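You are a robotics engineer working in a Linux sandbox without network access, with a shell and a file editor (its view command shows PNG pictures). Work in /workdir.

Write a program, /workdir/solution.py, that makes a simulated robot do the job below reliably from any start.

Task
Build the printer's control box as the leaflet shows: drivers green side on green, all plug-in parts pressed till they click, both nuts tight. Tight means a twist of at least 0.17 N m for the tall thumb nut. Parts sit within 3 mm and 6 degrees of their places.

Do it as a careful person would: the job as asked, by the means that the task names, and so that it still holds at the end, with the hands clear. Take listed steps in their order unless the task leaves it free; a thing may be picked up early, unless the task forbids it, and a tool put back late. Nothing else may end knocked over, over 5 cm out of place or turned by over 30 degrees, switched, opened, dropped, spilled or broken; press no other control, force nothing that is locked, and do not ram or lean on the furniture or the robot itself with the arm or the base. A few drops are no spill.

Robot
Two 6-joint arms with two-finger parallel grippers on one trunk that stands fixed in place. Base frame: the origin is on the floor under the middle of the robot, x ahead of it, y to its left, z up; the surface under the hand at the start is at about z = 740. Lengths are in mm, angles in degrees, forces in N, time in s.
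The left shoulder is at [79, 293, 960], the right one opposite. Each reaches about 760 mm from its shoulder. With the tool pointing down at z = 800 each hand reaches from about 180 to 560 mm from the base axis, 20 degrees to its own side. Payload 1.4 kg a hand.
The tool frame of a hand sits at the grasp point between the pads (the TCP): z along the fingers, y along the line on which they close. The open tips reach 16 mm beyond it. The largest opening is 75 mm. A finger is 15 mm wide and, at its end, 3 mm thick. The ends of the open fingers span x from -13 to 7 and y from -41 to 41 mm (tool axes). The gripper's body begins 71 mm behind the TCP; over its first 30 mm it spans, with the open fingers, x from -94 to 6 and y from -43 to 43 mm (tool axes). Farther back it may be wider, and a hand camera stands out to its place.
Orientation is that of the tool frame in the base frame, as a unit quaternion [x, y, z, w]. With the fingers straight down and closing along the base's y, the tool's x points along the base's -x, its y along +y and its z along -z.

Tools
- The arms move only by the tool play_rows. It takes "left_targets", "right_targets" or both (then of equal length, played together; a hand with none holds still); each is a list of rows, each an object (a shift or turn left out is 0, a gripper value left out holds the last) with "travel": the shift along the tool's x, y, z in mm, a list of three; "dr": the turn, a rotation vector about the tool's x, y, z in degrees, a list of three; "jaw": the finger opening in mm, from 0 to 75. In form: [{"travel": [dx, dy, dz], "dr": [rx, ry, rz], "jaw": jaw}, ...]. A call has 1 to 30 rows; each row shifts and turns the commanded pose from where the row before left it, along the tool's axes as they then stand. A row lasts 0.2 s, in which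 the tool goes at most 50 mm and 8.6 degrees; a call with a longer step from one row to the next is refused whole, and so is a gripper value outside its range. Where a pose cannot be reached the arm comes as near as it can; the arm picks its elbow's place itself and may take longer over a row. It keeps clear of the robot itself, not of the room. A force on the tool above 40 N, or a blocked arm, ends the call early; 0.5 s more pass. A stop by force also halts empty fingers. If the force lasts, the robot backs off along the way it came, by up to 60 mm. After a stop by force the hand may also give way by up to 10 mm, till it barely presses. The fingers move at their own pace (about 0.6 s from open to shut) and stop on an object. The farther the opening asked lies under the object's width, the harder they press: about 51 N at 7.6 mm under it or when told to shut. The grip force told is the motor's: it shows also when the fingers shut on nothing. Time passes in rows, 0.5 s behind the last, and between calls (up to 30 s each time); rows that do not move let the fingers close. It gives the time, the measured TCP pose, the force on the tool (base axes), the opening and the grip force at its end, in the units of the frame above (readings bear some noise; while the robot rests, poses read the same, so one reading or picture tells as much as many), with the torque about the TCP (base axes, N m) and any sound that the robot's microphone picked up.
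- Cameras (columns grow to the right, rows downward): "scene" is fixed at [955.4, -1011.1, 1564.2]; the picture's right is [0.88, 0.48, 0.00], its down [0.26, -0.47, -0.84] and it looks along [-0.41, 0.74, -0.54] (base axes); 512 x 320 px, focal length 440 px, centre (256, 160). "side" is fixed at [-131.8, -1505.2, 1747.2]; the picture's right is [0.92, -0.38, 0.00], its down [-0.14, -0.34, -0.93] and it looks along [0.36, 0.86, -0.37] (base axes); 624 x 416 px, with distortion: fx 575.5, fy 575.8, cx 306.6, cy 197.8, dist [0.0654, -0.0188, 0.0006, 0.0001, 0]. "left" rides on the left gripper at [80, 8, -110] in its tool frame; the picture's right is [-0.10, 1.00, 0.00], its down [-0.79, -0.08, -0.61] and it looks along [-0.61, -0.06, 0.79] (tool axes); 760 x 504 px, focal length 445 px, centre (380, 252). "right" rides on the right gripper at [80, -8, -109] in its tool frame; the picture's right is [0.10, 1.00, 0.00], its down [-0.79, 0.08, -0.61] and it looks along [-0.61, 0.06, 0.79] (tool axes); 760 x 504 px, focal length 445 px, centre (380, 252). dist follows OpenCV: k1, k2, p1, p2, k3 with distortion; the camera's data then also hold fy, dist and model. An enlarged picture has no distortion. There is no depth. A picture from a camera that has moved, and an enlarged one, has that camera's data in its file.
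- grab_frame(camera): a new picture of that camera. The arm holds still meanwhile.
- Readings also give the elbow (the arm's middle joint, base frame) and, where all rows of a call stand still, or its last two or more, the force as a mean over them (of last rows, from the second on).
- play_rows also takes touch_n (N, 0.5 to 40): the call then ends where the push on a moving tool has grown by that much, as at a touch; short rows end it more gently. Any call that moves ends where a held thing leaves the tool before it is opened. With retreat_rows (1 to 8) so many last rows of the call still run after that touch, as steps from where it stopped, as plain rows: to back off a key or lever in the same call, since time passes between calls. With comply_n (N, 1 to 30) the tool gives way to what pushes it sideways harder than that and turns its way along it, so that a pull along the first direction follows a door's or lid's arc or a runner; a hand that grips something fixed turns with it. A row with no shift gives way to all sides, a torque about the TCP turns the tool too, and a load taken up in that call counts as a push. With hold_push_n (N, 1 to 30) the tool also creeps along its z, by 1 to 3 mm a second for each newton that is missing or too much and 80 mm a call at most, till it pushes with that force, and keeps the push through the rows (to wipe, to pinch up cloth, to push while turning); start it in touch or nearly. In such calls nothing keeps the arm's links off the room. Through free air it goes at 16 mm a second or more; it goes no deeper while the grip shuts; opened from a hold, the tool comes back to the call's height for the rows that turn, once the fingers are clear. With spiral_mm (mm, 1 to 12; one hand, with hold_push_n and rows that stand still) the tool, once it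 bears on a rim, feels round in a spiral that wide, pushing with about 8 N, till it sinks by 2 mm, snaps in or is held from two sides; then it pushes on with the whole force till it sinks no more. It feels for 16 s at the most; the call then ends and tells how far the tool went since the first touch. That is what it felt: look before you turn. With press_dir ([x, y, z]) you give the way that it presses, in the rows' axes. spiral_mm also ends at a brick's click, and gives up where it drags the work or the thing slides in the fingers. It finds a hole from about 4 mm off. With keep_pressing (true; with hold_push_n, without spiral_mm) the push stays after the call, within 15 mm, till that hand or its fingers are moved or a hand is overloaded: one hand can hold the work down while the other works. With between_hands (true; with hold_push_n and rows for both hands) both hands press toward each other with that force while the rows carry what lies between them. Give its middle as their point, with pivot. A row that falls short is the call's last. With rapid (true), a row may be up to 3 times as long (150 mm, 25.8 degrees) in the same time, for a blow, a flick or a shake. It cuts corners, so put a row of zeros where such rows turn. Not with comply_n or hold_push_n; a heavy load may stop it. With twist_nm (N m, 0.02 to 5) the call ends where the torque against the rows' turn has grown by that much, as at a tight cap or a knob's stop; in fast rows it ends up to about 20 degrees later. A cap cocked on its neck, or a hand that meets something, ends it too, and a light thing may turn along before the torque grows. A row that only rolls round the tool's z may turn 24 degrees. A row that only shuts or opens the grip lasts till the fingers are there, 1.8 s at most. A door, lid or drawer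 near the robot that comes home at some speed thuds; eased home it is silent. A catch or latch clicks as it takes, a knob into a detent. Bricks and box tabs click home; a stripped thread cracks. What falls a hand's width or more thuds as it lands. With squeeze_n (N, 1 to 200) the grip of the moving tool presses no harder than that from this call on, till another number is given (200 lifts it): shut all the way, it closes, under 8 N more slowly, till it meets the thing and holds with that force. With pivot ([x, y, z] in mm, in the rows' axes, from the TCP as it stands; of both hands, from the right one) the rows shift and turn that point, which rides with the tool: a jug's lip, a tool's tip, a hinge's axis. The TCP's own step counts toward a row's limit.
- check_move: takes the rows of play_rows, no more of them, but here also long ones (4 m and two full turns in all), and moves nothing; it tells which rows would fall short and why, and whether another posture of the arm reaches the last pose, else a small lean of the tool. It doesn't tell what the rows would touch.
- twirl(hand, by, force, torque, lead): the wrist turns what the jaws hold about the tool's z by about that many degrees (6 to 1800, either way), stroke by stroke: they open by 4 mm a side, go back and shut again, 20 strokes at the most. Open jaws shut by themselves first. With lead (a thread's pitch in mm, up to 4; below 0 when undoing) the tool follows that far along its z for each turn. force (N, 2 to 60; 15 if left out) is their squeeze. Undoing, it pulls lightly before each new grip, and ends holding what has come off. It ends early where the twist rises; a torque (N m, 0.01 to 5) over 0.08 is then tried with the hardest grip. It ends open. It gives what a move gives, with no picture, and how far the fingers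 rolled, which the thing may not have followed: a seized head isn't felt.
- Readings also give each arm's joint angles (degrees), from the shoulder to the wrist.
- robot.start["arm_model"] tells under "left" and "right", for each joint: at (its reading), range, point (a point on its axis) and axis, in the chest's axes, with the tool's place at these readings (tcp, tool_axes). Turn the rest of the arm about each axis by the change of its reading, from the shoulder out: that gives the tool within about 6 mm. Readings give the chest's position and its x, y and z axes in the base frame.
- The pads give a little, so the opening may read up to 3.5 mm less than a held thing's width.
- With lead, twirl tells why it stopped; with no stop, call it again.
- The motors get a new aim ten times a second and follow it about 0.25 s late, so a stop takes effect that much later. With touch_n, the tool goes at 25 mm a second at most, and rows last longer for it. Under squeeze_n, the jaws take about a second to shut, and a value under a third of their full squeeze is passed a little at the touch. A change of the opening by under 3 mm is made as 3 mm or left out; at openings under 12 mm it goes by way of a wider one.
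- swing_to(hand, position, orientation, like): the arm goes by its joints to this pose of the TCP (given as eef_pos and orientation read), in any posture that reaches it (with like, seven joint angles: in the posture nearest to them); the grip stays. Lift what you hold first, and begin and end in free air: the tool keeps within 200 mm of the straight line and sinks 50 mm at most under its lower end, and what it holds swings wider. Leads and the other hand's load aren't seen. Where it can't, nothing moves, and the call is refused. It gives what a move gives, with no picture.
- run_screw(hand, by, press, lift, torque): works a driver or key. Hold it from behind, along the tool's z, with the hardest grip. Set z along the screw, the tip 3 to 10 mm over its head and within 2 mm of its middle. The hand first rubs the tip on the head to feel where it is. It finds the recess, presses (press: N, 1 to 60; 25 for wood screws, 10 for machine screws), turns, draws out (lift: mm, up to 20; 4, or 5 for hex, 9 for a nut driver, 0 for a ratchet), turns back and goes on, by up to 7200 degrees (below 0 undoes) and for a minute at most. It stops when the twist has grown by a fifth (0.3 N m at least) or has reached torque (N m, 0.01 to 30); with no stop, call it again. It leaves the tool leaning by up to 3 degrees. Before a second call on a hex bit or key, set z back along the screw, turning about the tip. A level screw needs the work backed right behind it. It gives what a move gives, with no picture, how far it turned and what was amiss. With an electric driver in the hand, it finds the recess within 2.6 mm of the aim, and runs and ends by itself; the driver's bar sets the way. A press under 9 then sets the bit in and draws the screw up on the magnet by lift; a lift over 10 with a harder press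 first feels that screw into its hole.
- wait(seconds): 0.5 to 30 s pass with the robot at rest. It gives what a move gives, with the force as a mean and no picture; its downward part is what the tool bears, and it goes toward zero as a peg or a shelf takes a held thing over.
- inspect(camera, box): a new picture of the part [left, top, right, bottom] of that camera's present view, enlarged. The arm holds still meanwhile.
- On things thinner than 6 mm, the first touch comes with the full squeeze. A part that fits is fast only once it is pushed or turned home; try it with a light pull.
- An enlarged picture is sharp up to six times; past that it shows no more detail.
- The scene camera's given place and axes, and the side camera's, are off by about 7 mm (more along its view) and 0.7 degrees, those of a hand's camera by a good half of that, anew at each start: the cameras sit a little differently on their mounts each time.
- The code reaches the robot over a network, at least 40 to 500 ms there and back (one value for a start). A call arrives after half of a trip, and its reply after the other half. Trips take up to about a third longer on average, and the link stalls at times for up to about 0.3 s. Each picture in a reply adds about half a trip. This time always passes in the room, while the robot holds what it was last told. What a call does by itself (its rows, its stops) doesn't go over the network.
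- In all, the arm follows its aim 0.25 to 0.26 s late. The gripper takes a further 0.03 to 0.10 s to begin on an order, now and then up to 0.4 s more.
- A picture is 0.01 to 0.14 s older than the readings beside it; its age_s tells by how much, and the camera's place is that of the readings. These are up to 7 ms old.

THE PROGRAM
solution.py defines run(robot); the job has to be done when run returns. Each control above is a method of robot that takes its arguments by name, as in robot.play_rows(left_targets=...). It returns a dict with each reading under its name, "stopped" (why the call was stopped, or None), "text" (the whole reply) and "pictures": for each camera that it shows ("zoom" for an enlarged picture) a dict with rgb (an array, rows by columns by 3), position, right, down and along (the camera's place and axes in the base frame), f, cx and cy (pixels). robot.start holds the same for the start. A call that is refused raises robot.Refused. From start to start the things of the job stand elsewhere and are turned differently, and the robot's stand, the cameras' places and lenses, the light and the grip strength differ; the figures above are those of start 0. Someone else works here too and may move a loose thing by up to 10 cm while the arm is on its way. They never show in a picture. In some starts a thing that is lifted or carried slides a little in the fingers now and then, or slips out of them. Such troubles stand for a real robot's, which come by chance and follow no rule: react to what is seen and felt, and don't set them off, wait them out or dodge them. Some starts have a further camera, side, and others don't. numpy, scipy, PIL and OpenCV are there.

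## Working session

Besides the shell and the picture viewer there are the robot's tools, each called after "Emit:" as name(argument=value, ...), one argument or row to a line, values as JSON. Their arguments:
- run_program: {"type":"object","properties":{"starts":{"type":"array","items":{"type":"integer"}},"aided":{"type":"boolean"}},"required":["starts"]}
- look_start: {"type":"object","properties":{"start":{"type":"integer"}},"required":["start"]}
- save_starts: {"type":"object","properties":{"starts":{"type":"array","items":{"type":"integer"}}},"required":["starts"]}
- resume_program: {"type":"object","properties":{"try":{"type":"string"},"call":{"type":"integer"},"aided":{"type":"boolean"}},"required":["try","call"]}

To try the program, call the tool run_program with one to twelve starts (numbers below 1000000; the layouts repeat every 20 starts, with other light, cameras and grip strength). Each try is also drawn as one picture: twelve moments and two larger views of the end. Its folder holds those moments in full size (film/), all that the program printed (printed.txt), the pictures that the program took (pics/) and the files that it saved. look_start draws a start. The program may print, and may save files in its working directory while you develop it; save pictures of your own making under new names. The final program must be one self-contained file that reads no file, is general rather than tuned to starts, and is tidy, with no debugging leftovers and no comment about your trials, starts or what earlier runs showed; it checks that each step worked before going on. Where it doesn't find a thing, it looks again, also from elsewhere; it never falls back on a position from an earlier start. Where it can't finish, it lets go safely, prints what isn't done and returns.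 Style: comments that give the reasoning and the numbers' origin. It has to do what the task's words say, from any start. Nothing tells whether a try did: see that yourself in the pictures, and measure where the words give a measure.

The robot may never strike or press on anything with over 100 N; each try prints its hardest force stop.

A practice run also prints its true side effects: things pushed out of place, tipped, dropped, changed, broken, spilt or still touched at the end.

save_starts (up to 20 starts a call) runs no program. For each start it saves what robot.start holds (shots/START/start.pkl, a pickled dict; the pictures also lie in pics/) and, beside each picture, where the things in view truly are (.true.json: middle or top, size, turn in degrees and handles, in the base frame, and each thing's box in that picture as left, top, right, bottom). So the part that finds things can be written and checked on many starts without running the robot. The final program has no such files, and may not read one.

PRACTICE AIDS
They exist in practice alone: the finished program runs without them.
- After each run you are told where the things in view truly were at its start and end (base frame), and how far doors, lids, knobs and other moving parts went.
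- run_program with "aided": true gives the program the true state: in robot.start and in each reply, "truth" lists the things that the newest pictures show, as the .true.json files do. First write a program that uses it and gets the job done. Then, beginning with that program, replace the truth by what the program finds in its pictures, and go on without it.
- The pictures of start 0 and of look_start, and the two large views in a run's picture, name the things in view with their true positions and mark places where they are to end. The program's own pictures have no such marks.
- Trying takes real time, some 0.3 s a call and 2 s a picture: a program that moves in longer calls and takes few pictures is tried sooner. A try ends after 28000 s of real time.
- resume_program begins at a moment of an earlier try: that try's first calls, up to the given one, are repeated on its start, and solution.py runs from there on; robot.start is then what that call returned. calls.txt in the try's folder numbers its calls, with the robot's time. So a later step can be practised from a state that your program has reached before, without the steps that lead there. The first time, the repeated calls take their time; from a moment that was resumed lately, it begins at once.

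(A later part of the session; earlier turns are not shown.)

```bash
cd /workdir && cat src/60_hand.py src/70_search.py
```

```text
# ---------------------------------------------------------------------------
# A hand: its motions and its camera
# ---------------------------------------------------------------------------

class Trouble(Exception):
    """A step has gone wrong; it may be tried again."""


class Part:
    """A thing that has been found, with its pose in the base frame and the grasps that failed on it."""

    def __init__(self, kind, T):
        self.kind, self.T = kind, T
        self.failed, self.lost, self.votes = [], False, 0

    def vote(self, found, view, blockers):
        """Which way round a part is shows only in a few colours, so all its pictures get a say."""
        if self.kind.handed:
            self.votes += found.agreement - overlay(self.kind.shape, found.T @ flip(Z), view, blockers)[1]
            if self.votes < 0:
                self.votes, found.T = -self.votes, found.T @ flip(Z)

    @property
    def middle(self):
        return carry(self.T, self.kind.shape.middle)

    @property
    def corners(self):
        return carry(self.T, self.kind.bulk.corners)


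class Bench:
    """The robot's latest readings, and what is known of the table."""

    def __init__(self, robot):
        self.robot, self.readings = robot, dict(robot.start)
        self.parts, self.built, self.heard = [], [], ''
        self.random = np.random.default_rng(0)
        self.hands = [Hand(self, 'left', 1), Hand(self, 'right', -1)]
        self.hands[0].other, self.hands[1].other = self.hands[1], self.hands[0]
        # Corners of the ground that is known to be free of tall things: at first that before the robot.
        self.ground = np.array([[100, -600], [100, 600], [480, 0]], float)

    def call(self, control, **arguments):
        try:
            reply = getattr(self.robot, control)(**arguments)
        except self.robot.Refused as refusal:
            raise Trouble(f'{control} was refused: {refusal}')
        self.readings.update(reply)
        self.heard += ''.join(line for line in reply['text'].splitlines() if line.startswith('heard'))
        return reply

    def add(self, part):
        self.parts.append(part)
        self.ground = np.vstack([self.ground, part.corners[:, :2]])

    @property
    def top(self):
        """The box is told by its uppermost large part."""
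        return [part for part in self.built if not part.kind.small][-1]

    def move(self, part, T):
        """Note a part's new pose; what has been built moves as one."""
        change = T @ inv(part.T)
        for other in self.built if part in self.built else [part]:
            other.T = change @ other.T

    def overstep(self, points):
        """How far points pass into the leaflet, which stands behind all parts and leans back by 20 degrees."""
        return (points[..., 0] - 0.36 * (points[..., 2] - TABLE)).max(-1) - self.ground[:, 0].max() - 20


# The tool's attitudes from which the camera is tried: any heading, and leaning up to 40 degrees.
ATTITUDES = np.array([turn(yaw * Z) @ turn(pitch * Y) @ turn(lean * X) @ DOWN for yaw in range(0, 360, 20)
                      for pitch in (-40, -20, 0, 20, 40) for lean in (-20, 0, 20)])


class Hand:
    # The lowest point of hand and load travels this far above the table: over the parts and the bin's rim.
    TRAVEL = 95

    def __init__(self, bench, name, side):
        self.bench, self.name, self.arm = bench, name, Arm(side)
        self.load = self.hold = self.other = None
        self.rest = pose(DOWN, [250, 440 * side, 970])
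        picture = bench.readings['pictures'][name]
        axes = Rotation.from_matrix(np.c_[picture['right'], picture['down'], picture['along']]).as_matrix()
        self.mount = inv(self.reading) @ pose(axes, picture['position'])
        self.white, self.f, self.size = white_of(picture['rgb']), picture['f'], np.array(picture['rgb'].shape[1::-1])

    def read(self, what):
        return self.bench.readings[f'{self.name}_{what}']

    @property
    def reading(self):
        return pose(Rotation.from_quat(self.read('orientation')).as_matrix(), self.read('eef_pos'))

    @property
    def q(self):
        """The joints, from the pose: that is told more finely than they are."""
        return self.arm.inverse(self.reading)

    @property
    def T(self):
        return self.arm.true_pose(self.q)

    @property
    def downward(self):
        return (-self.T[2, :3]).tolist()

    @property
    def opening(self):
        return self.read('grip_width')

    @property
    def touching(self):
        """At rest in free air the force reads under 4 N."""
        return norm(self.read('contact_force')) > 6.5

    @property
    def extent(self):
        """The corners of the hand and its load, in the tool's frame."""
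        corners = gripper(round(self.opening)).corners
        return np.vstack([corners, carry(inv(self.hold.T), self.load.kind.bulk.corners)]) if self.load else corners

    # --- Motion

    def act(self, control, **arguments):
        """One call to the robot, after which the load must still be between the fingers."""
        before = self.opening
        reply = self.bench.call(control, **arguments)
        if self.load:
            self.bench.move(self.load, self.T @ inv(self.hold.T))
            if self.opening < before - 1.5:
                raise Trouble(f'the {self.load.kind.name} slipped in the {self.name} hand')
        return reply

    def play(self, rows, **options):
        return self.act('play_rows', **{f'{self.name}_targets': rows}, **options)

    def follow(self, path, pace=35, **options):
        """Move through true poses, at most pace mm a row. A still row at the end lets the soft arm come to rest.

        Tells whether a twist that was asked for has ended the move."""
        rows, here = [], self.reading
        for T in path:
            there = self.arm.forward(self.arm.nearest(T))
            distance, degrees = gap(here, there)
            n = int(max(distance / pace, degrees / 8)) + 1
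            poses = [blend(here, there, i / n) for i in range(n + 1)]
            steps = [inv(a) @ b for a, b in zip(poses, poses[1:])]
            rows += [{'travel': step[:3, 3].tolist(), 'dr': turn_of(step).tolist()} for step in steps]
            here = there
        rows.append({})
        for first in range(0, len(rows), 30):
            stopped = self.play(rows[first:first + 30], **options)['stopped']
            if stopped and 'twist_nm' in options and 'torque' in stopped:
                return True
            if stopped:
                raise Trouble(f'the {self.name} hand was stopped: {stopped}')
        return False

    def settle(self, T, within=0.6, tries=4, pace=20):
        """Go straight to T. The soft joints leave the tool some millimetres off, so ask again for the rest."""
        for _ in range(tries):
            distance, degrees = gap(self.T, T)
            if distance < within and degrees < 1.2 * within or self.touching:
                break
            self.follow([T], pace)

    def kept_out(self, T, extent):
        """T, raised to the travelling height or over the arms' plate, and drawn back from the leaflet as far as needed."""
        points = carry(T, extent)
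        floor = np.interp(points[:, 0], (PLATE[0], PLATE[0] + 30), (PLATE[1] + 10, TABLE + self.TRAVEL))
        T = shift(max(0, (floor - points[:, 2]).max()) * Z) @ T
        return shift(-max(0, self.bench.overstep(carry(T, extent))) * X) @ T

    def travel(self, T):
        """Go anywhere: up, across and down. The TCP goes straight while the wrist turns joint by joint,
        which never runs into a joint's end. If the other hand is in the way, go round."""
        here, extent = self.T, self.extent
        own, other = gripper(round(self.opening)), gripper(round(self.other.opening))
        best = None
        for via in ([], [T @ shift(-90 * Z)], [self.rest, T @ shift(-90 * Z)]):
            ends, path = [self.kept_out(P, extent) for P in (here, *via, T)], []
            for A, B in zip(ends, ends[1:]):
                a, b = self.arm.nearest(A), self.arm.nearest(B)
                for share in np.linspace(0, 1, int(max(np.abs(b - a).max() / 7, gap(A, B)[0] / 33)) + 2):
                    P = pose(self.arm.true_pose(a + share * (b - a)), blend(A, B, share)[:3, 3])
                    path.append(self.kept_out(P, extent))
            points = carry_each(inv(self.other.T) @ np.array(path), np.vstack([own.skin, extent]))
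            clear = other.clearance(points.reshape(-1, 3)).min()
            if best is None or clear > best[0] + 5:
                best = clear, path
            if clear > 25:
                break
        self.follow(best[1] + [T])

    def withdraw(self):
        """Make room for the other hand. A load stays low over the table, in case it slips out."""
        T = pose(DOWN, [380, 330 * self.arm.side, 880]) if self.load else self.rest
        if gap(self.T, T)[0] > 30:
            self.travel(T)

    def set_jaws(self, opening):
        """Changes under 3 mm aren't made as asked, so they are left out."""
        if abs(opening - self.opening) >= 3:
            self.play([{'jaw': float(min(opening, 75))}])

    def shut(self, squeeze=200):
        self.play([{'jaw': 0}], squeeze_n=squeeze)

    # --- Camera

    @property
    def eye(self):
        return self.T @ self.mount

    def photo(self):
        return View(self.bench.call('grab_frame', camera=self.name)['pictures'][self.name], self.white)

    def zoom(self, points, margin):
        """An enlarged picture of these points (base frame), with a margin in mm."""
        points = carry(inv(self.eye), points)
        size, f = self.size, self.f
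        pixels = points[:, :2] / np.maximum(points[:, 2:], 20) * f + size / 2
        low, high = (np.clip(a, 0, size) for a in (pixels.min(0), pixels.max(0)))
        half = size / 2 * np.clip(((high - low + 2 * margin * f / points[:, 2].mean()) / size).max(), 1 / 6, 1)
        middle = np.clip((low + high) / 2, half, size - half)
        reply = self.bench.call('inspect', camera=self.name, box=np.r_[middle - half, middle + half].tolist())
        return View(reply['pictures']['zoom'], self.white)

    def blockers(self, part=None):
        """What may hide a part from this camera, as (shape, pose in the camera's frame)."""
        back = inv(self.eye)
        found = [(fingers(round(self.opening)), inv(self.mount))]
        if part and gap(self.other.T, part.T)[0] < 150:
            tool = part.T @ self.other.hold.T if part is self.other.load else self.other.T
            found.append((fingers(round(self.other.opening)), back @ tool))
        return found + [(other.kind.shape, back @ other.T) for other in self.bench.parts if part and other is not part
                        and norm(other.middle - part.middle) < other.kind.shape.radius + part.kind.shape.radius + 40]

    def locate(self, part, reach, doubt, views):
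        """Fit a part near its last pose; reach (mm) and doubt (mm, degrees) say how far off that may be."""
        T, mm, degrees = inv(self.eye) @ part.T, np.full(3, doubt[0], float), np.full(3, doubt[1], float)
        if part in self.bench.built:
            # The box stays flat on the table.
            mm[2], degrees[:2] = mm[2] / 2, 1
        elif part is self.load and max(gap(part.kind.pinched(self.hold).T, self.hold.T)) < 3:
            # Between flat pads it can only slide along them and swing about the line on which they close.
            pinched = part.kind.pinched(self.hold).T
            T, across = inv(pinched @ self.mount), np.abs(pinched[:3, 1]) > 0.5
            mm[across], degrees[~across] = 0.3, 0.4
        if part.kind is NUT:
            degrees[2] = max(degrees[2], 5)
        return max((track(shape, T, views, self.blockers(part), reach, (mm, degrees)) for shape in part.kind.looks),
                   key=lambda found: found.score)

    def measure(self, part, reach, doubt, views=None):
        """Correct a part's pose from a picture. Tells whether the part shows there."""
        views = views or [self.zoom(part.corners, reach + 2)]
        return self.note(part, self.locate(part, reach, doubt, views), views[0], self.blockers(part))

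    def note(self, part, found, view, blockers):
        if not part.kind.accepts(found):
            return False
        part.vote(found, view, blockers)
        if part.kind is NUT:
            # Its turn about its own axis is ours to choose: as it was or, lying, with a grip's axis level.
            axes = (self.eye @ found.T)[:3, :3]
            lying = abs(axes[2, 2]) < 0.8 and part not in (self.load, self.other.load)
            found.T = found.T @ spin(heading((Z if lying else part.T[:3, 0]) @ axes) * Z)
        self.bench.move(part, self.eye @ found.T)
        if part is self.load:
            self.hold = Grasp(inv(self.mount @ found.T), self.hold.width, self.hold.depth)
        return True

    def viewpoints(self, target, distance, height=TRAVEL):
        """The safe poses in which the camera looks steeply at target, 15 degrees above its axis, over the fingers."""
        ray = self.mount[:3, :3] @ unit([0, -0.27, 1])
        turns = ATTITUDES[ATTITUDES[:, 2] @ ray < -0.68]
        poses = stack(turns, target - turns @ (self.mount[:3, 3] + distance * ray))
        points = carry_each(poses, self.extent)
        return poses[(self.arm.room(poses) > 6) & (points[..., 2].min(1) > TABLE + height) & (self.bench.overstep(points) < 0)]


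# ---------------------------------------------------------------------------
# Finding the parts, and calibrating the arms on the way
# ---------------------------------------------------------------------------

# The part of the table that the hands can serve, as cells 30 mm apart.
CELLS = np.array(list(itertools.product(range(130, 700, 30), range(-500, 660, 30), [TABLE + 10])), float)


def spots(hand, view, kind):
    """Where patches of the kind's colours and size lie (base frame), apart from the parts that are known."""
    scores = colour_scores(view.levels[0])
    # Red is taken widely, since the glossy fuse mirrors the green card; so it takes in the terminal's orange.
    mask = np.uint8(scores[..., kind.colours].sum(-1) - scores[..., ORANGE] * (kind is FUSE) > 0.5)
    for part in hand.bench.parts:
        for colour, corners in part.kind.shape.solids:
            points = carry(inv(hand.eye) @ part.T, corners)
            if colour in kind.colours and points[:, 2].min() > 20 and not part.lost:
                hull = cv2.convexHull(np.int32(view.pixel(points)))
                cv2.polylines(cv2.fillConvexPoly(mask, hull, 0), [hull], True, 0, 7 if part.kind is kind else 13)
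    count, labels = cv2.connectedComponents(cv2.dilate(mask, np.ones((5, 5), np.uint8)))
    found = []
    for label in range(1, count):
        pixels = np.argwhere((labels == label) & (mask > 0))[:, ::-1]
        ray = hand.eye[:3, :3] @ view.ray(pixels.mean(0))
        depth = (TABLE + 6 + min(kind.shape.radius / 3, 20) - hand.eye[2, 3]) / min(ray[2], -0.1)
        place, area = hand.eye[:3, 3] + depth * ray, len(pixels) * (depth / view.f) ** 2
        if (kind.area[0] < area < kind.area[1] and view.holds(pixels.mean(0), 15)
                and norm((CELLS - place)[:, :2], axis=1).min() < 40):
            found.append((area, place))
    return [place for _, place in sorted(found, key=lambda item: -item[0])]


def recognise(kind, view, place, up, blockers):
    """Fit a kind of part in any attitude near place (camera frame); a large part that lies is right side up."""
    allowed = None if kind.small or up is None else lambda turns: turns[:, :, 2] @ up > 0.9
    starts = [T for _, T in kind.templates.guesses(view, place, allowed, 4 if allowed else 8)]
    found = best_fit(kind.shape, starts, [view], blockers)
    found = best_fit(kind.shape, [found.T] + [found.T @ mimic for mimic in kind.mimics], [view], blockers)
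    return retilt(kind.shape, found, [view], blockers) if kind.small else found


def identify(hand, kind, place, slack=0):
    """Enlarge a spot. Returns the new part that lies there and its score, or None and 0.

    Its size in the picture tells its distance, so prints and things on the floor come out at a wrong height.
    """
    size = kind.shape.radius * (1.7 if kind is CASE else 1.3)
    view = hand.zoom(place + np.vstack([np.eye(3), -np.eye(3)]) * size, 0.2 * size)
    back, part = inv(hand.eye), Part(kind, shift(place))
    if kind is CASE:
        found = recognise_case(view, back, hand.blockers())
    else:
        found = recognise(kind, view, carry(back, place), back[:3, 2], hand.blockers())
    for base in (base for base in hand.bench.built if base.kind is kind and base.lost):
        # What has been plugged in hides some of it.
        riders = [(other.kind.shape, found.T @ inv(base.T) @ other.T) for other in hand.bench.built if other.kind.small]
        found = track(kind.shape, found.T, [view], hand.blockers() + riders, 8, (4, 3))
    if not hand.note(part, found, view, hand.blockers()):
        return None, 0
    whole = view.holds(view.pixel(carry(found.T, kind.shape.corners))).mean() > (0.5 if kind is CASE else 0.9)
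    known = any(other.kind is kind and not other.lost
                and norm(other.middle - part.middle) < (20 if gap(other.T, part.T)[1] < 12 and other in hand.bench.built else 10)
                for other in hand.bench.parts)
    lying = -20 - slack < part.corners[:, 2].min() - TABLE < 45 + slack
    return (part, found.score) if found.quality > 0.3 and whole and lying and not known else (None, 0)


def recognise_case(view, back, blockers):
    """The case lies flat, so its yellow bar tells its pose but for the side on which the body lies."""
    mask = np.uint8(colour_scores(view.levels[0])[..., GOLD] > 0.5)
    count, labels, sizes, _ = cv2.connectedComponentsWithStats(mask)
    starts, eye = [], inv(back)
    for label in 1 + np.argsort(-sizes[1:, cv2.CC_STAT_AREA])[:2]:
        rays = view.ray(np.argwhere(labels == label)[:, ::-1]) @ back[:3, :3]
        bar = eye[:3, 3] + rays * ((TABLE + 10 - eye[2, 3]) / rays[:, 2:])
        along = np.linalg.svd(bar - bar.mean(0), full_matrices=False)[2][0]
        starts += [back @ pose(turn((heading(along) + yaw) * Z), bar.mean(0)) @ shift([0, 52.5, -10])
                   for yaw in (-2, 2, 178, 182)]
    rough = best_fit(CASE.shape, starts, [view], blockers, ((6, 6, 2), (0.3, 0.3, 4)))
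    return track(CASE.shape, rough.T, [view], blockers, 8, (4, (0.5, 0.5, 2))) if starts else rough


def coverage(hand, poses, points=CELLS):
    """For each tool pose, which points its camera shows well: near, steeply, and not behind the open fingers."""
    eyes = poses @ hand.mount
    x, y, z = carry_each(inv(eyes), points).transpose(2, 0, 1)
    rays = points - eyes[:, None, :3, 3]
    distance = norm(rays, axis=2)
    free = (y < -0.15 * z) | (np.abs(x) < 0.2 * z) & (y < 0.3 * z) | (np.abs(x) > 0.5 * z + y) & (y < 0.1 * z)
    return free & (np.abs(x) < 0.78 * z) & (y > -0.52 * z) & (distance < 520) & (rays[..., 2] < -0.62 * distance)


def survey(bench, wanted, near=None, views=14, slack=0):
    """Look over the table until the wanted numbers of parts are known, each time from the place that
    shows most of what has been seen least. With near, the cells around that point count most."""
    def missing():
        return [kind for kind, n in wanted.items() if sum(part.kind is kind and not part.lost for part in bench.parts) < n]

    worth, dismissed, doubtful = np.ones(len(CELLS)), [], []
    if near is not None:
        worth = 0.02 + np.exp(-0.5 * (norm((CELLS - near)[:, :2], axis=1) / 120) ** 2)
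    for _ in range(views):
        if not missing():
            break
        options = []
        for hand in (hand for hand in bench.hands if not hand.load):
            poses = np.vstack([hand.viewpoints(target, 370, 130)[i % 3::3] for i, target in enumerate(CELLS[::11])
                               if target[1] * hand.arm.side > -120])
            gains = coverage(hand, poses) @ worth * (1 - np.abs(hand.arm.joints(poses) - hand.q).max(1) / 900)
            if hand.other.load:
                gains *= (-hand.arm.side * carry_each(poses, hand.arm.HULL)[..., 1]).max(1) < 170
            # A little chance in the choice, so that a second search doesn't repeat the first.
            gains *= bench.random.uniform(0.9, 1, len(gains))
            options.append((gains.max(), poses[gains.argmax()], hand))
        _, T, hand = max(options, key=lambda option: option[0])
        hand.other.withdraw()
        hand.travel(T)
        hand.set_jaws(75)
        worth[coverage(hand, hand.T[None])[0]] *= 0.1
        view = hand.photo()
        for kind in missing():
            # Parts that touch make one spot, so the spots are told anew after each find.
            tried = []
            while kind in missing():
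                places = [place for place in spots(hand, view, kind) if all(norm(place - other) > 5 for other in tried)
                          and sum(k is kind and norm(place - other) < 25 for k, other in dismissed) < 2]
                if not places:
                    break
                place = places[0]
                tried.append(place)
                if coverage(hand, hand.T[None], place[None]).all():
                    part, score = identify(hand, kind, place, slack)
                    # A weak find counts only when a second view has it at the same place.
                    if part and (score > 1.1 or any(other.kind is kind and norm(other.middle - part.middle) < 12
                                                    and gap(eye, hand.eye)[0] > 40 for other, eye in doubtful)):
                        bench.add(part)
                        continue
                    if part:
                        doubtful.append((part, hand.eye))
                    else:
                        dismissed.append((kind, place))
                # Ill seen from here: worth a look from elsewhere.
                worth[norm(CELLS - place, axis=1).argmin()] += 0.05 * worth.sum() * (kind in missing())
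    return missing()


def sight(hand, card, views=6):
    """Look at the card from postures as unlike as can be. The open fingers, which show in each
    picture, tell how the camera sits on the hand. Returns the sightings, for calibrate()."""
    hand.other.withdraw()
    hand.set_jaws(75)
    poses = np.vstack([hand.viewpoints(card.middle, distance, 120) for distance in (270, 330, 390)])
    joints, chosen = hand.arm.joints(poses), [hand.arm.room(poses).argmax()]
    while len(chosen) < views:
        chosen.append(norm((joints[:, None] - joints[chosen]) / [1, 1, 1, 1, 1, 2], axis=2).min(1).argmax())
    seen, mounts = [], []
    for i in sorted(chosen, key=lambda i: abs(joints[i, 5] - 118 * np.sign(hand.q[5]))):
        hand.travel(poses[i])
        view = hand.photo()
        tool = fit(fingers(75), inv(hand.mount), [view], 8, doubt=(4, 0.4))
        mounts.append(hand.mount @ tool.T)
        for place in sorted(spots(hand, view, CARD), key=lambda place: norm(place - card.middle))[:1]:
            part, _ = identify(hand, CARD, place, slack=40)
            if part:
                seen.append((hand.q, inv(hand.eye) @ part.T))
    middle = [np.median([turn_of(T) for T in mounts], axis=0), np.median([T[:3, 3] for T in mounts], axis=0)]
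    hand.mount = inv(pose(turn(middle[0]), middle[1])) @ hand.mount
    return [(hand.arm, q, hand.mount @ T) for q, T in seen]


def calibrate_on_card(bench):
    """Both hands look at the card, the part with the most edges. Should it be moved meanwhile, begin again."""
    for _ in range(3):
        if survey(bench, {CARD: 1}, near=np.array([450, 0, TABLE]), slack=40):
            break
        card = bench.parts.pop()
        sightings = [sight(hand, card) for hand in bench.hands]
        if min(map(len, sightings)) >= 4:
            good = np.split(calibrate(sum(sightings, [])) < 5, [len(sightings[0])])
            if min(map(sum, good)) >= 4:
                return
    raise Trouble('the card could not be seen well enough to calibrate the arms')
```

```bash
cd /workdir && cat src/80_plan.py
```

```text
# ---------------------------------------------------------------------------
# Planning: which hand takes a part how, and how it is turned by passing it from hand to hand.
# Costs are on one scale, on which a handover counts 10; what can't be done costs infinity.
# ---------------------------------------------------------------------------

# The fingers come up to a part this far from it on each side, and look first from this far back.
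PLAY, STANDOFF = 4, 45
# A nut is started on its thread by this many degrees before it is let go.
FIRST_TURN = 60


def over(values, limit):
    return np.maximum(values - limit, 0)


def reach_cost(hand, *stacks):
    """The cost of being in each of several poses: near a joint's end the soft arm falls short."""
    room = np.min([hand.arm.room(poses) for poses in stacks], axis=0)
    return np.where(room > 2, 0.04 * over(14, room) ** 2, np.inf)


def tilt_of(poses):
    return np.degrees(np.arccos(np.clip(-poses[..., 2, 2], -1, 1)))


def crowding(bench, part, T, width):
    """The cost of the hand's nearness, at pose T, to the other parts, the leaflet and unknown ground."""
    hand = gripper(round(width), PLAY)
    skin, least = carry(T, hand.skin), 10
    for other in bench.parts:
        if other is not part and norm(other.middle - T[:3, 3]) < other.kind.shape.radius + 110:
            bulk, back = other.kind.bulk, inv(other.T)
            least = min(least, (bulk.clearance(carry(back, skin)) - hand.slack).min(),
                        hand.clearance(carry(inv(T) @ other.T, bulk.points)).min())
    if bench.overstep(skin) > 10:
        return np.inf
    sides = ConvexHull(bench.ground).equations
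    beyond = (skin[skin[:, 2] < TABLE + Hand.TRAVEL, :2] @ sides[:, :2].T + sides[:, 2]).max(initial=0)
    return over(3.5, least) ** 2 + 0.2 * over(beyond, 15) + 0.3 * over(bench.overstep(skin), -10)


def pick_options(hand, part):
    """For each grasp of a lying part, its cost and the tool's pose in the part's frame.

    The hand may lean sideways a little, since the part lines up with the pads as they shut,
    and may stay higher to keep the fingertips above whatever the part lies on.
    """
    grasps, floor = part.kind.grasps, part.corners[:, 2].min()
    costs, chosen = np.full(len(grasps), np.inf), [None] * len(grasps)
    for skew in (0, -8, 8, -16, 16):
        poses = part.T @ np.array([grasp.T for grasp in grasps]) @ shift(12 * Z) @ spin(skew * X) @ shift(-12 * Z)
        lift = np.array([over(floor + 0.7, carry(T, gripper(round(grasp.width), PLAY).corners)[:, 2].min())
                         for T, grasp in zip(poses, grasps)])
        poses[:, 2, 3] += lift
        rough = (reach_cost(hand, poses, poses @ shift(-STANDOFF * Z)) + (tilt_of(poses) / 22) ** 2
                 + (skew / 6) ** 2 + 0.6 * lift ** 2 + [grasp.cost for grasp in grasps])
        for i, grasp in enumerate(grasps):
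            if rough[i] < costs[i] and lift[i] < grasp.depth + 1 and tilt_of(poses[i]) < 55:
                cost = (rough[i] + crowding(hand.bench, part, poses[i], grasp.width)
                        + 18 * sum(map(grasp.likeness, part.failed)))
                if cost < costs[i]:
                    costs[i], chosen[i] = cost, inv(part.T) @ poses[i]
    return costs, chosen


def finish_options(hand, part, grasps, seat, check=True):
    """For each grasp, the cost of setting the part on its seat with it, and the best of the part's twins."""
    kind, costs = part.kind, []
    for twin in kind.twins:
        poses = seat @ twin @ np.array([grasp.T for grasp in grasps])
        stacks = [poses, shift(30 * Z) @ poses]
        if kind is NUT:
            stacks += [seat @ spin(-share * FIRST_TURN * Z) @ inv(seat) @ poses for share in (0.5, 1)]
        cost = reach_cost(hand, *stacks) + (tilt_of(poses) / kind.lean) ** 2 * 9 + [grasp.cost for grasp in grasps]
        cost[tilt_of(poses) > kind.lean] = np.inf
        for i in np.flatnonzero(np.isfinite(cost) & check):
            near = crowding(hand.bench, part, poses[i], grasps[i].width)
            cost[i] += near if near < 9 else np.inf
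        costs.append(cost)
    return np.min(costs, axis=0), [kind.twins[i] for i in np.argmin(costs, axis=0)]


def holding_option(hand, hood, seat):
    """How this hand best presses on the hood (at that pose) while the other turns the nut on this seat: cost and pose.

    The turning hand sweeps a cone, from 25 mm round its tips to 110 mm round its body. This hand
    has to keep out of that, and its wrist on its own side.
    """
    stud = (hood @ seat)[:3, 3]
    places = carry(hood, [[-np.sign(seat[0, 3]) * x, y, 34] for x, y in ((58, 0), (54, -32), (54, 32), (0, -35), (0, 35))])
    poses = stack(np.tile(ATTITUDES, (len(places), 1, 1)), np.repeat(places, len(ATTITUDES), axis=0)) @ shift(-TIP * Z)
    costs = reach_cost(hand, poses, shift(30 * Z) @ poses) + (tilt_of(poses) / 30) ** 2
    poses, costs = poses[np.isfinite(costs)], costs[np.isfinite(costs)]
    if not len(poses):
        return np.inf, None
    skin = carry_each(poses, gripper(0).skin)
    clear = (norm((skin - stud)[..., :2], axis=2) - np.interp(skin[..., 2] - stud[2], (31, 105), (25, 110))).min(1)
    beside = (carry_each(poses, -hand.arm.TOOL[None])[:, 0, 1] - stud[1]) * hand.arm.side
    costs += (over(50, clear) / 20) ** 2 + (over(160, beside) / 40) ** 2 + 0.3 * over(hand.bench.overstep(skin), -10)
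    costs[(clear < 5) | (beside < 50) | (carry(inv(hood), skin)[..., 2].min(1) < 34 - 6)] = np.inf
    return costs.min(), poses[costs.argmin()]


def turning_option(hand, hood, seat):
    """How this hand best turns the nut on this seat: cost, its pose in the hood's frame as a stroke begins,
    and the stroke's degrees. Far out it has to lean, and to make do with short strokes.

    The pads are 40 mm over the seat: on the knob from the first turn to the last, with their tips
    5 mm over the hood's top.
    """
    options = []
    for lean in (0, 12, 24):
        grasps = np.array([seat @ pose(turn(-yaw * Z) @ DOWN @ turn(-lean * Y), 40 * Z) @ shift([1, 0, -9])
                           for yaw in range(0, 360, 10)])
        poses = hood @ grasps
        costs = (reach_cost(hand, poses, poses @ shift(-STANDOFF * Z))
                 + 0.1 * over(hand.bench.overstep(carry_each(poses, Arm.HULL)), -10))
        for stroke in (60, 100, 140):
            total = np.max([np.roll(costs, -k) for k in range(stroke // 10 + 1)], axis=0) + (lean / 12) ** 2 + 140 / stroke
            options.append((total.min(), grasps[total.argmin()], stroke))
    return min(options, key=lambda option: option[0])


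def fastening_plan(bench, hood, seat):
    """The best way to tighten the nut on this seat: cost, turning hand, its grasp, stroke, and the other's pose."""
    plans = [(np.inf, None, None, None, None)]
    for hand in bench.hands:
        cost, grasp, stroke = turning_option(hand, hood, seat)
        if np.isfinite(cost):
            more, holder = holding_option(hand.other, hood, seat)
            plans.append((cost + more, hand, grasp, stroke, holder))
    return min(plans, key=lambda plan: plan[0])


def pass_costs(gives, takes, spare=0.8):
    """The cost of passing a part from each of some grasps to each of others: the hands must not touch."""
    def nearest(these, those):
        hands = [gripper(round(grasp.width), PLAY) for grasp in those]
        skin = np.vstack([carry(grasp.T, hand.skin) for grasp, hand in zip(those, hands)])
        slack, first = np.concatenate([hand.slack for hand in hands]), np.cumsum([0] + [len(h.skin) for h in hands[:-1]])
        return np.array([np.minimum.reduceat(gripper(round(g.width), PLAY).clearance(carry(inv(g.T), skin)) - slack, first)
                         for g in these])

    least = nearest(gives, takes)
    least = np.minimum(least, (least if gives is takes else nearest(takes, gives)).T)
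    # The wrists can't bend far enough for the hands to face each other squarely.
    a, b = (np.array([grasp.T[:3, 2] for grasp in grasps]) for grasps in (gives, takes))
    apart = np.degrees(np.arccos(np.clip(a @ b.T, -1, 1)))
    cost = 10 + 1.5 * over(4, least) ** 2 + 0.4 * over(apart, 150) + [grasp.cost for grasp in takes]
    return np.where((least > spare) & (apart < 167), cost, np.inf)


@functools.lru_cache(None)
def pass_table(kind):
    return pass_costs(kind.grasps, kind.grasps)


def meeting_poses(giver):
    """Poses in which a hand can hold a part out to the other, midway between them and well over the table."""
    places = np.random.default_rng(0).uniform([340, -90, 870], [450, 90, 1010], (12000, 3))
    poses = stack(Rotation.random(len(places), random_state=0).as_matrix(), places)
    poses = poses[poses[:, 1, 2] * giver.arm.side < 0.2]
    return poses[np.isfinite(meeting_cost(giver, poses))]


def meeting_cost(hand, poses):
    cost = reach_cost(hand, poses, poses @ shift(-STANDOFF * Z)) + 4 * over(poses[:, 1, 2] * hand.arm.side, -0.3)
    fine = np.flatnonzero(np.isfinite(cost))
    points = carry_each(poses[fine], gripper(30).corners)
    cost[fine[(points[..., 2].min(1) < TABLE + Hand.TRAVEL) | (hand.bench.overstep(points) > 0)]] = np.inf
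    return cost


def meeting(giver, poses, relative):
    """The best of the giver's poses for a taker that stands so relative to it: low, lest a part falls far,
    and away from the table's near edge."""
    cost = (meeting_cost(giver, poses) + meeting_cost(giver.other, poses @ relative)
            + (poses[:, 2, 3] - 870) / 70 + (450 - poses[:, 0, 3]) / 70)
    return cost.min(), poses[cost.argmin()]


def costs_to_go(bench, part, seat):
    """For each hand and grasp, the cost from there to the seat, by three handovers at most."""
    finish = {hand: finish_options(hand, part, part.kind.grasps, seat)[0] for hand in bench.hands}
    costs = finish
    for _ in range(3 * part.kind.small):
        costs = {hand: np.minimum(finish[hand], (pass_table(part.kind) + costs[hand.other]).min(1)) for hand in bench.hands}
    return costs


def case_options(bench, case, loads, seats):
    """Where the case may be pulled to, as (cost of the move, cost of the work there, hand, grasp, pose).

    It only goes toward the robot, along the lane in which it stands, and may be turned. loads are
    the large parts that are still to be put on, with their seats, and seats those of the nuts. The
    plug-in parts need no reckoning: where a hand can turn both nuts, it reaches the sockets between them.
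    """
    picks = {(hand, part): pick_options(hand, part)[0] for hand in bench.hands for part in [case] + [p for p, _ in loads]}

    def work(T):
        cost = sum((2 if part.kind is CARD else 1)
                   * min((picks[hand, part] + finish_options(hand, part, part.kind.grasps, T @ seat, False)[0]).min()
                         for hand in bench.hands).clip(0, 60) for part, seat in loads)
        return cost + sum(min(40, fastening_plan(bench, T @ HOOD_SEAT, seat)[0]) for seat in seats)

    def shoving(way):
        points = np.vstack([np.zeros((1, 3))] + [part.corners for part in bench.parts if part not in bench.built])
        least = min(CASE.bulk.clearance(carry(inv(T), points * [1, 1, 0] + (TABLE + 7) * Z)).min() for T in way)
        return min(0.7 * over(22, least), 20)

    options, (x, y, z) = [(0, work(case.T), None, None, case.T)], case.T[:3, 3]
    grasps = np.array([grasp.T for grasp in CASE.grasps])
    # At x = 390 it still stands wholly on a table whose edge may be as far out as 310.
    for goal_x, yaw in itertools.product({min(x, 390), min(x, 420), min(x, 450)}, range(-180, 180, 15)):
        goal = pose(turn(yaw * Z) @ case.T[:3, :3], [goal_x, y, z])
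        way = [blend(case.T, goal, share) for share in np.linspace(0.1, 1, 10)]
        costs = {hand: picks[hand, case] + reach_cost(hand, *(T @ grasps for T in way)) for hand in bench.hands}
        hand = min(costs, key=lambda hand: costs[hand].min())
        options.append((3 + costs[hand].min() + abs(yaw) / 45 + shoving(way), work(goal), hand, costs[hand].argmin(), goal))
    return options
```

```bash
cd /workdir && cat src/85_skills.py
```

```text
# ---------------------------------------------------------------------------
# Skills: taking, passing, and setting in
# ---------------------------------------------------------------------------

def close_in(hand, part, grasp):
    """Bring the open fingers round a part in steps. After each the part is measured anew by this
    hand's own camera, so the arm's errors drop out."""
    planned, passed, seen = part.T, part is hand.other.load, 0
    mark = hand.bench.top if part in hand.bench.built else part
    hand.travel(part.T @ grasp.T @ shift(-STANDOFF * Z))
    # Where a finger has found no room, open less widely.
    hand.set_jaws(grasp.width + 2 * (PLAY if passed or not part.failed else 2.5))
    for back in (STANDOFF, 24, 9):
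        hand.settle(part.T @ grasp.T @ shift(-back * Z), 1.5 if back > 20 else 0.8, tries=2)
        if gap(hand.T, part.T @ grasp.T)[0] > back + 20:
            raise Trouble(f'the {hand.name} hand does not get to the {part.kind.name}')
        shows = hand.measure(mark, 4 if seen else 14, (3 if seen else 8, 3 if passed or seen else 8))
        seen += shows
        if back < STANDOFF and not seen or back < 20 and not shows and seen < 2:
            part.lost = not passed
            raise Trouble(f'the {part.kind.name} is not where it was')
        if gap(planned, part.T)[1] > 12:
            raise Trouble(f'the {part.kind.name} is turned otherwise than it seemed')
    hand.settle(part.T @ grasp.T @ shift(-4 * Z), 0.6, tries=3)
    hand.settle(part.T @ grasp.T, 0.8, tries=2)
    if (inv(hand.T) @ part.T @ grasp.T)[2, 3] > grasp.depth - (0.5 if hand.touching else -1):
        raise Trouble(f'something is in the way beside the {part.kind.name}')


def grip(hand, part, grasp):
    """Shut the fingers. The pads give by up to 3.5 mm; they centre the part and line it up."""
    hand.shut()
    if not max(grasp.width - 4.5, 0.8) < hand.opening < grasp.width + 2:
        part.lost = part is not hand.other.load
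        raise Trouble(f'the {hand.name} hand missed the {part.kind.name}')
    hand.load, hand.hold = part, part.kind.pinched(Grasp(inv(part.T) @ hand.T, grasp.width, grasp.depth))


def let_go(hand, opening, back=STANDOFF):
    hand.load = None
    hand.set_jaws(opening)
    hand.follow([hand.T @ shift(-back * Z)], pace=12)


def take(hand, part, grasp):
    """Grip a part that lies or that the other hand holds. If that fails, back off and shun this grasp,
    unless it was planned on a wrong attitude."""
    planned = part.T
    try:
        close_in(hand, part, grasp)
        grip(hand, part, grasp)
    except Trouble:
        if gap(planned, part.T)[1] <= 12:
            part.failed.append(grasp)
        let_go(hand, max(hand.opening, grasp.width + 2 * PLAY))
        raise
    part.failed = []


def check_load(hand):
    """Measure how the load sits in the fingers. If that fits poorly it may have swung far round, so
    look for it in any attitude; or the light may spoil the picture, so turn the hand a little."""
    part = hand.load
    for _ in range(3):
        view, blockers = hand.zoom(part.corners, 12), hand.blockers(part)
        found = hand.locate(part, 8, (4, 10), [view])
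        if found.score < 1.1 or not part.kind.accepts(found):
            other = recognise(part.kind, view, carry(inv(hand.eye), part.middle), None, blockers)
            held = part.kind.bulk.clearance(carry(inv(hand.mount @ other.T), [12 * Z]))[0] < 6
            if held and other.score > max(found.score + 0.12, 1):
                found = other
        if hand.note(part, found, view, blockers):
            return
        hand.travel(hand.T @ spin(25 * np.sign(hand.q[5]) * hand.arm.side * Z))
    raise Trouble(f'the {part.kind.name} does not show in the {hand.name} hand')


def lift(hand):
    hand.follow([shift(25 * Z) @ hand.T], pace=10)
    hand.follow([hand.kept_out(hand.T, hand.extent)])


def pick(hand, part, grasp):
    hand.other.withdraw()
    take(hand, part, grasp)
    lift(hand)
    check_load(hand)


def hand_over(giver, grasp, T):
    """The giver holds its load out at pose T, and the other hand takes it with this grasp."""
    taker, part = giver.other, giver.load
    taker.withdraw()
    giver.travel(T)
    giver.settle(T, 3, tries=1)
    planned = giver.hold
    check_load(giver)
    if gap(planned.T, giver.hold.T)[1] > 10 or not np.isfinite(pass_costs([giver.hold], [grasp], spare=-1)).all():
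        raise Trouble(f'the {part.kind.name} has slid in the {giver.name} hand')
    take(taker, part, grasp)
    let_go(giver, giver.hold.width + 2 * PLAY, STANDOFF + 15)
    giver.withdraw()
    check_load(taker)


def push(hand, force, rows=5, **options):
    """Bear straight down with this force (N); through free air the tool goes about 16 mm a second."""
    stopped = hand.play([{}] * rows, hold_push_n=force, press_dir=hand.downward, **options)['stopped']
    if stopped:
        raise Trouble(f'the {hand.name} hand was stopped: {stopped}')


def release(hand):
    """Let the bent arm relax before opening, lest it spring aside and take the part along."""
    opening, hand.load = hand.hold.width + 2 * PLAY, None
    with contextlib.suppress(Trouble):
        push(hand, 2)
        hand.play([{}] * 5, comply_n=1)
    with contextlib.suppress(Trouble):
        let_go(hand, opening)


def misfit(part, base, seat):
    """How far the part's feet are off their places sideways, and how high the highest of them is."""
    feet = part.kind.feet
    off = carry(inv(base.T @ seat) @ part.T, feet) - feet
    return norm(off[:, :2], axis=1).max(), off[:, 2].max()


def compare(hand, base, seat, reach):
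    """Measure the load and what it goes on through the same lens, so that the camera's errors cancel."""
    part, before = hand.load, hand.hold.T
    near = hand.zoom(np.vstack([part.corners, carry(base.T @ seat, part.kind.bulk.corners)]), 4)
    if not hand.measure(part, 4, (2, 4), [near]):
        check_load(hand)
    if gap(before, hand.hold.T)[1] > 15:
        raise Trouble(f'the {part.kind.name} has turned in the {hand.name} hand')
    views = [hand.zoom(base.corners, reach + 2)] + [near] * part.kind.small
    return hand.measure(base, reach, (reach / 2, 2), views)


def hover(hand, base, seat, height):
    """The tool's pose with the load's feet this high over their holes."""
    return base.T @ seat @ shift((hand.load.kind.entry + height) * Z) @ hand.hold.T


def aim(hand, base, seat):
    """Bring the feet close over the seat. The joints have some backlash that the readings don't show,
    so the last word is the camera's."""
    def aimed(within):
        sideways, high = misfit(hand.load, base, seat)
        L('aim', height, '%.1f' % sideways, off(hand, base, seat))  #D
        return sideways < within and high < hand.load.kind.entry + 5.5

    height = 7
    hand.follow([hover(hand, base, seat, height)], pace=10)
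    for _ in range(4):
        compare(hand, base, seat, 4)
        if aimed(0.8):
            return
        for _ in range(4):
            height = max(height - 1.3, 3)
            hand.follow([hover(hand, base, seat, height)], pace=10)
            if aimed(0.6):
                break


# If well aimed tries miss, the load is measured a little wrongly; then the aim goes round the seat.
ASIDE = [0 * X] * 2 + [radius * turn(degrees * Z) @ X for radius, first in ((1.1, 0), (1.7, 45), (2.4, 0))
                       for degrees in first + np.array([0, 180, 90, 270])]


def insert(hand, base, seat):
    """Lower the load until its feet are in their holes.

    Each move of the soft arm ends up to a millimetre off, about the play that the feet have, and the
    arm is too soft to slide them sideways. So aim, touch down lightly, and on a miss lift and aim anew.
    """
    part, kind, misses = hand.load, hand.load.kind, 0
    hand.other.withdraw()
    hand.travel(hover(hand, base, seat, 32))
    seen = compare(hand, base, seat, 14)
    hand.follow([hover(hand, base, seat, 16)], pace=10)
    seen += compare(hand, base, seat, 6 if seen else 14)
    # A large part may hide the case; that has been measured just before.
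    for _ in ASIDE if seen or not kind.small else []:
        target = seat @ shift(ASIDE[misses])
        aim(hand, base, target)
        push(hand, 4, rows=5 + int(kind.entry / 2))
        compare(hand, base, seat, 4)
        L('peck', misses, kind.name, '%.1f %.1f' % misfit(part, base, seat), off(hand, base, seat), 'votes %.2f' % part.votes)  #D
        sideways, high = misfit(part, base, seat)
        # From 2.2 mm off, a driver's pins go down outside the socket's walls.
        if high < kind.entry - (1.3 if kind in (NUT, FUSE) else 2.7) and sideways < (1.6 if kind is DRIVER else 4):
            return
        misses += misfit(part, base, target)[0] < 1
        hand.follow([shift((kind.entry + 7 - high) * Z) @ hand.T], pace=10)
    base.lost = True
    part.failed += [hand.hold] * bool(seen)
    raise Trouble(f'the {kind.name} does not find its place')


def press_home(hand):
    """Push harder and harder, up to the 30 N that the tool allows, until the part clicks."""
    for force in (12, 19, 25, 30, 30):
        if 'snap' in hand.bench.heard:
            break
        push(hand, force)
    if 'snap' not in hand.bench.heard:
        push(hand, 2)
        hand.load.failed.append(hand.hold)
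        raise Trouble(f'the {hand.load.kind.name} does not click')


def sits(hand, part, base, seat):
    """Whether the part, let go, shows on its seat: within the task's 3 mm and 6 degrees.

    Under the hood little of the case shows, but a hood that isn't on its studs lies aslant or far off.
    """
    if part.kind is not HOOD:
        hand.measure(base, 8, (4, 2))
    if not hand.measure(part, 8, (4, 4)):
        return False
    distance, degrees = gap(base.T @ seat, part.T)
    L('sits', part.kind.name, '%.1f %.1f' % (distance, degrees), (inv(base.T @ seat) @ part.T)[:3, 3], turn_of(inv(base.T @ seat) @ part.T))  #D
    return distance < (6 if part.kind is HOOD else 2.6) and degrees < (5 if part.kind.small else 2.2)


def wind(hand, stud, degrees, **options):
    """Carry the hand round a stud (a pose, with z along it), clockwise from above."""
    steps = np.linspace(0, degrees, int(abs(degrees) / 7.5) + 2)[1:]
    return hand.follow([stud @ spin(-step * Z) @ inv(stud) @ hand.T for step in steps], **options)


def hold_down(hand, T):
    """Press on the hood with shut fingertips; the box alone would spin with the nut."""
    hand.travel(shift(30 * Z) @ T)
    hand.shut()
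    hand.settle(shift(10 * Z) @ T, 2, tries=2)
    push(hand, 5, rows=8)
    push(hand, 20, keep_pressing=True)
    if gap(hand.T, T)[0] > 14:
        raise Trouble(f'the {hand.name} hand does not bear on the hood')


# Squeeze (N) and twist (N m) for a nut. While it runs freely the squeeze is light, since a hard one rocks the
# box. The last twist is half as much again as the task's 0.17, since it is only reckoned from the motors.
RUNNING, TIGHTENING = (14, 0.1), (200, 0.26)


def screw_down(hand, nut, hood, seat, grasp, stroke):
    """Turn the nut stroke by stroke until it is down, and then until two strokes running end at the full twist.

    The fingers go by the hood, which shows far better than the nut between them. The nut is down after
    6 turns; 10 leave room for slip.
    """
    opening, down, stops = 40, False, 0
    close_in(hand, hood, Grasp(grasp, opening - 2 * PLAY, 6))
    for turned in range(stroke, 10 * 360, stroke):
        squeeze, twist = TIGHTENING if down else RUNNING
        hand.shut(squeeze)
        if abs(hand.opening - 23) > 4:
            hand.set_jaws(opening)
            hand.bench.built.remove(nut)
            nut.lost = True
            raise Trouble('the nut is not on its stud')
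        start = hand.T
        try:
            stopped = wind(hand, hood.T @ seat, stroke, twist_nm=twist)
            L('stroke', down, stopped, '%.0f' % gap(start, hand.T)[1], 'w', hand.opening, 'at', (inv(hood.T @ seat) @ hand.T)[:3, 3], 'F', np.array(hand.read('contact_force')), 'Tq', np.array(hand.read('ft_torque')) * 100, tru('nut', nut), tru('case'))  #D
        finally:
            hand.set_jaws(opening)
        stops = stops + 1 if down and stopped else 0
        down = down or stopped or turned > 6 * 360
        if stops == 2:
            return
        wind(hand, hood.T @ seat, -gap(start, hand.T)[1])
        if not hand.measure(hood, 8, (4, 2)):
            hood.lost = True
            raise Trouble('the box has moved')
        hand.settle(hood.T @ grasp, 1.2, tries=2)
    raise Trouble('the nut does not come tight')
```

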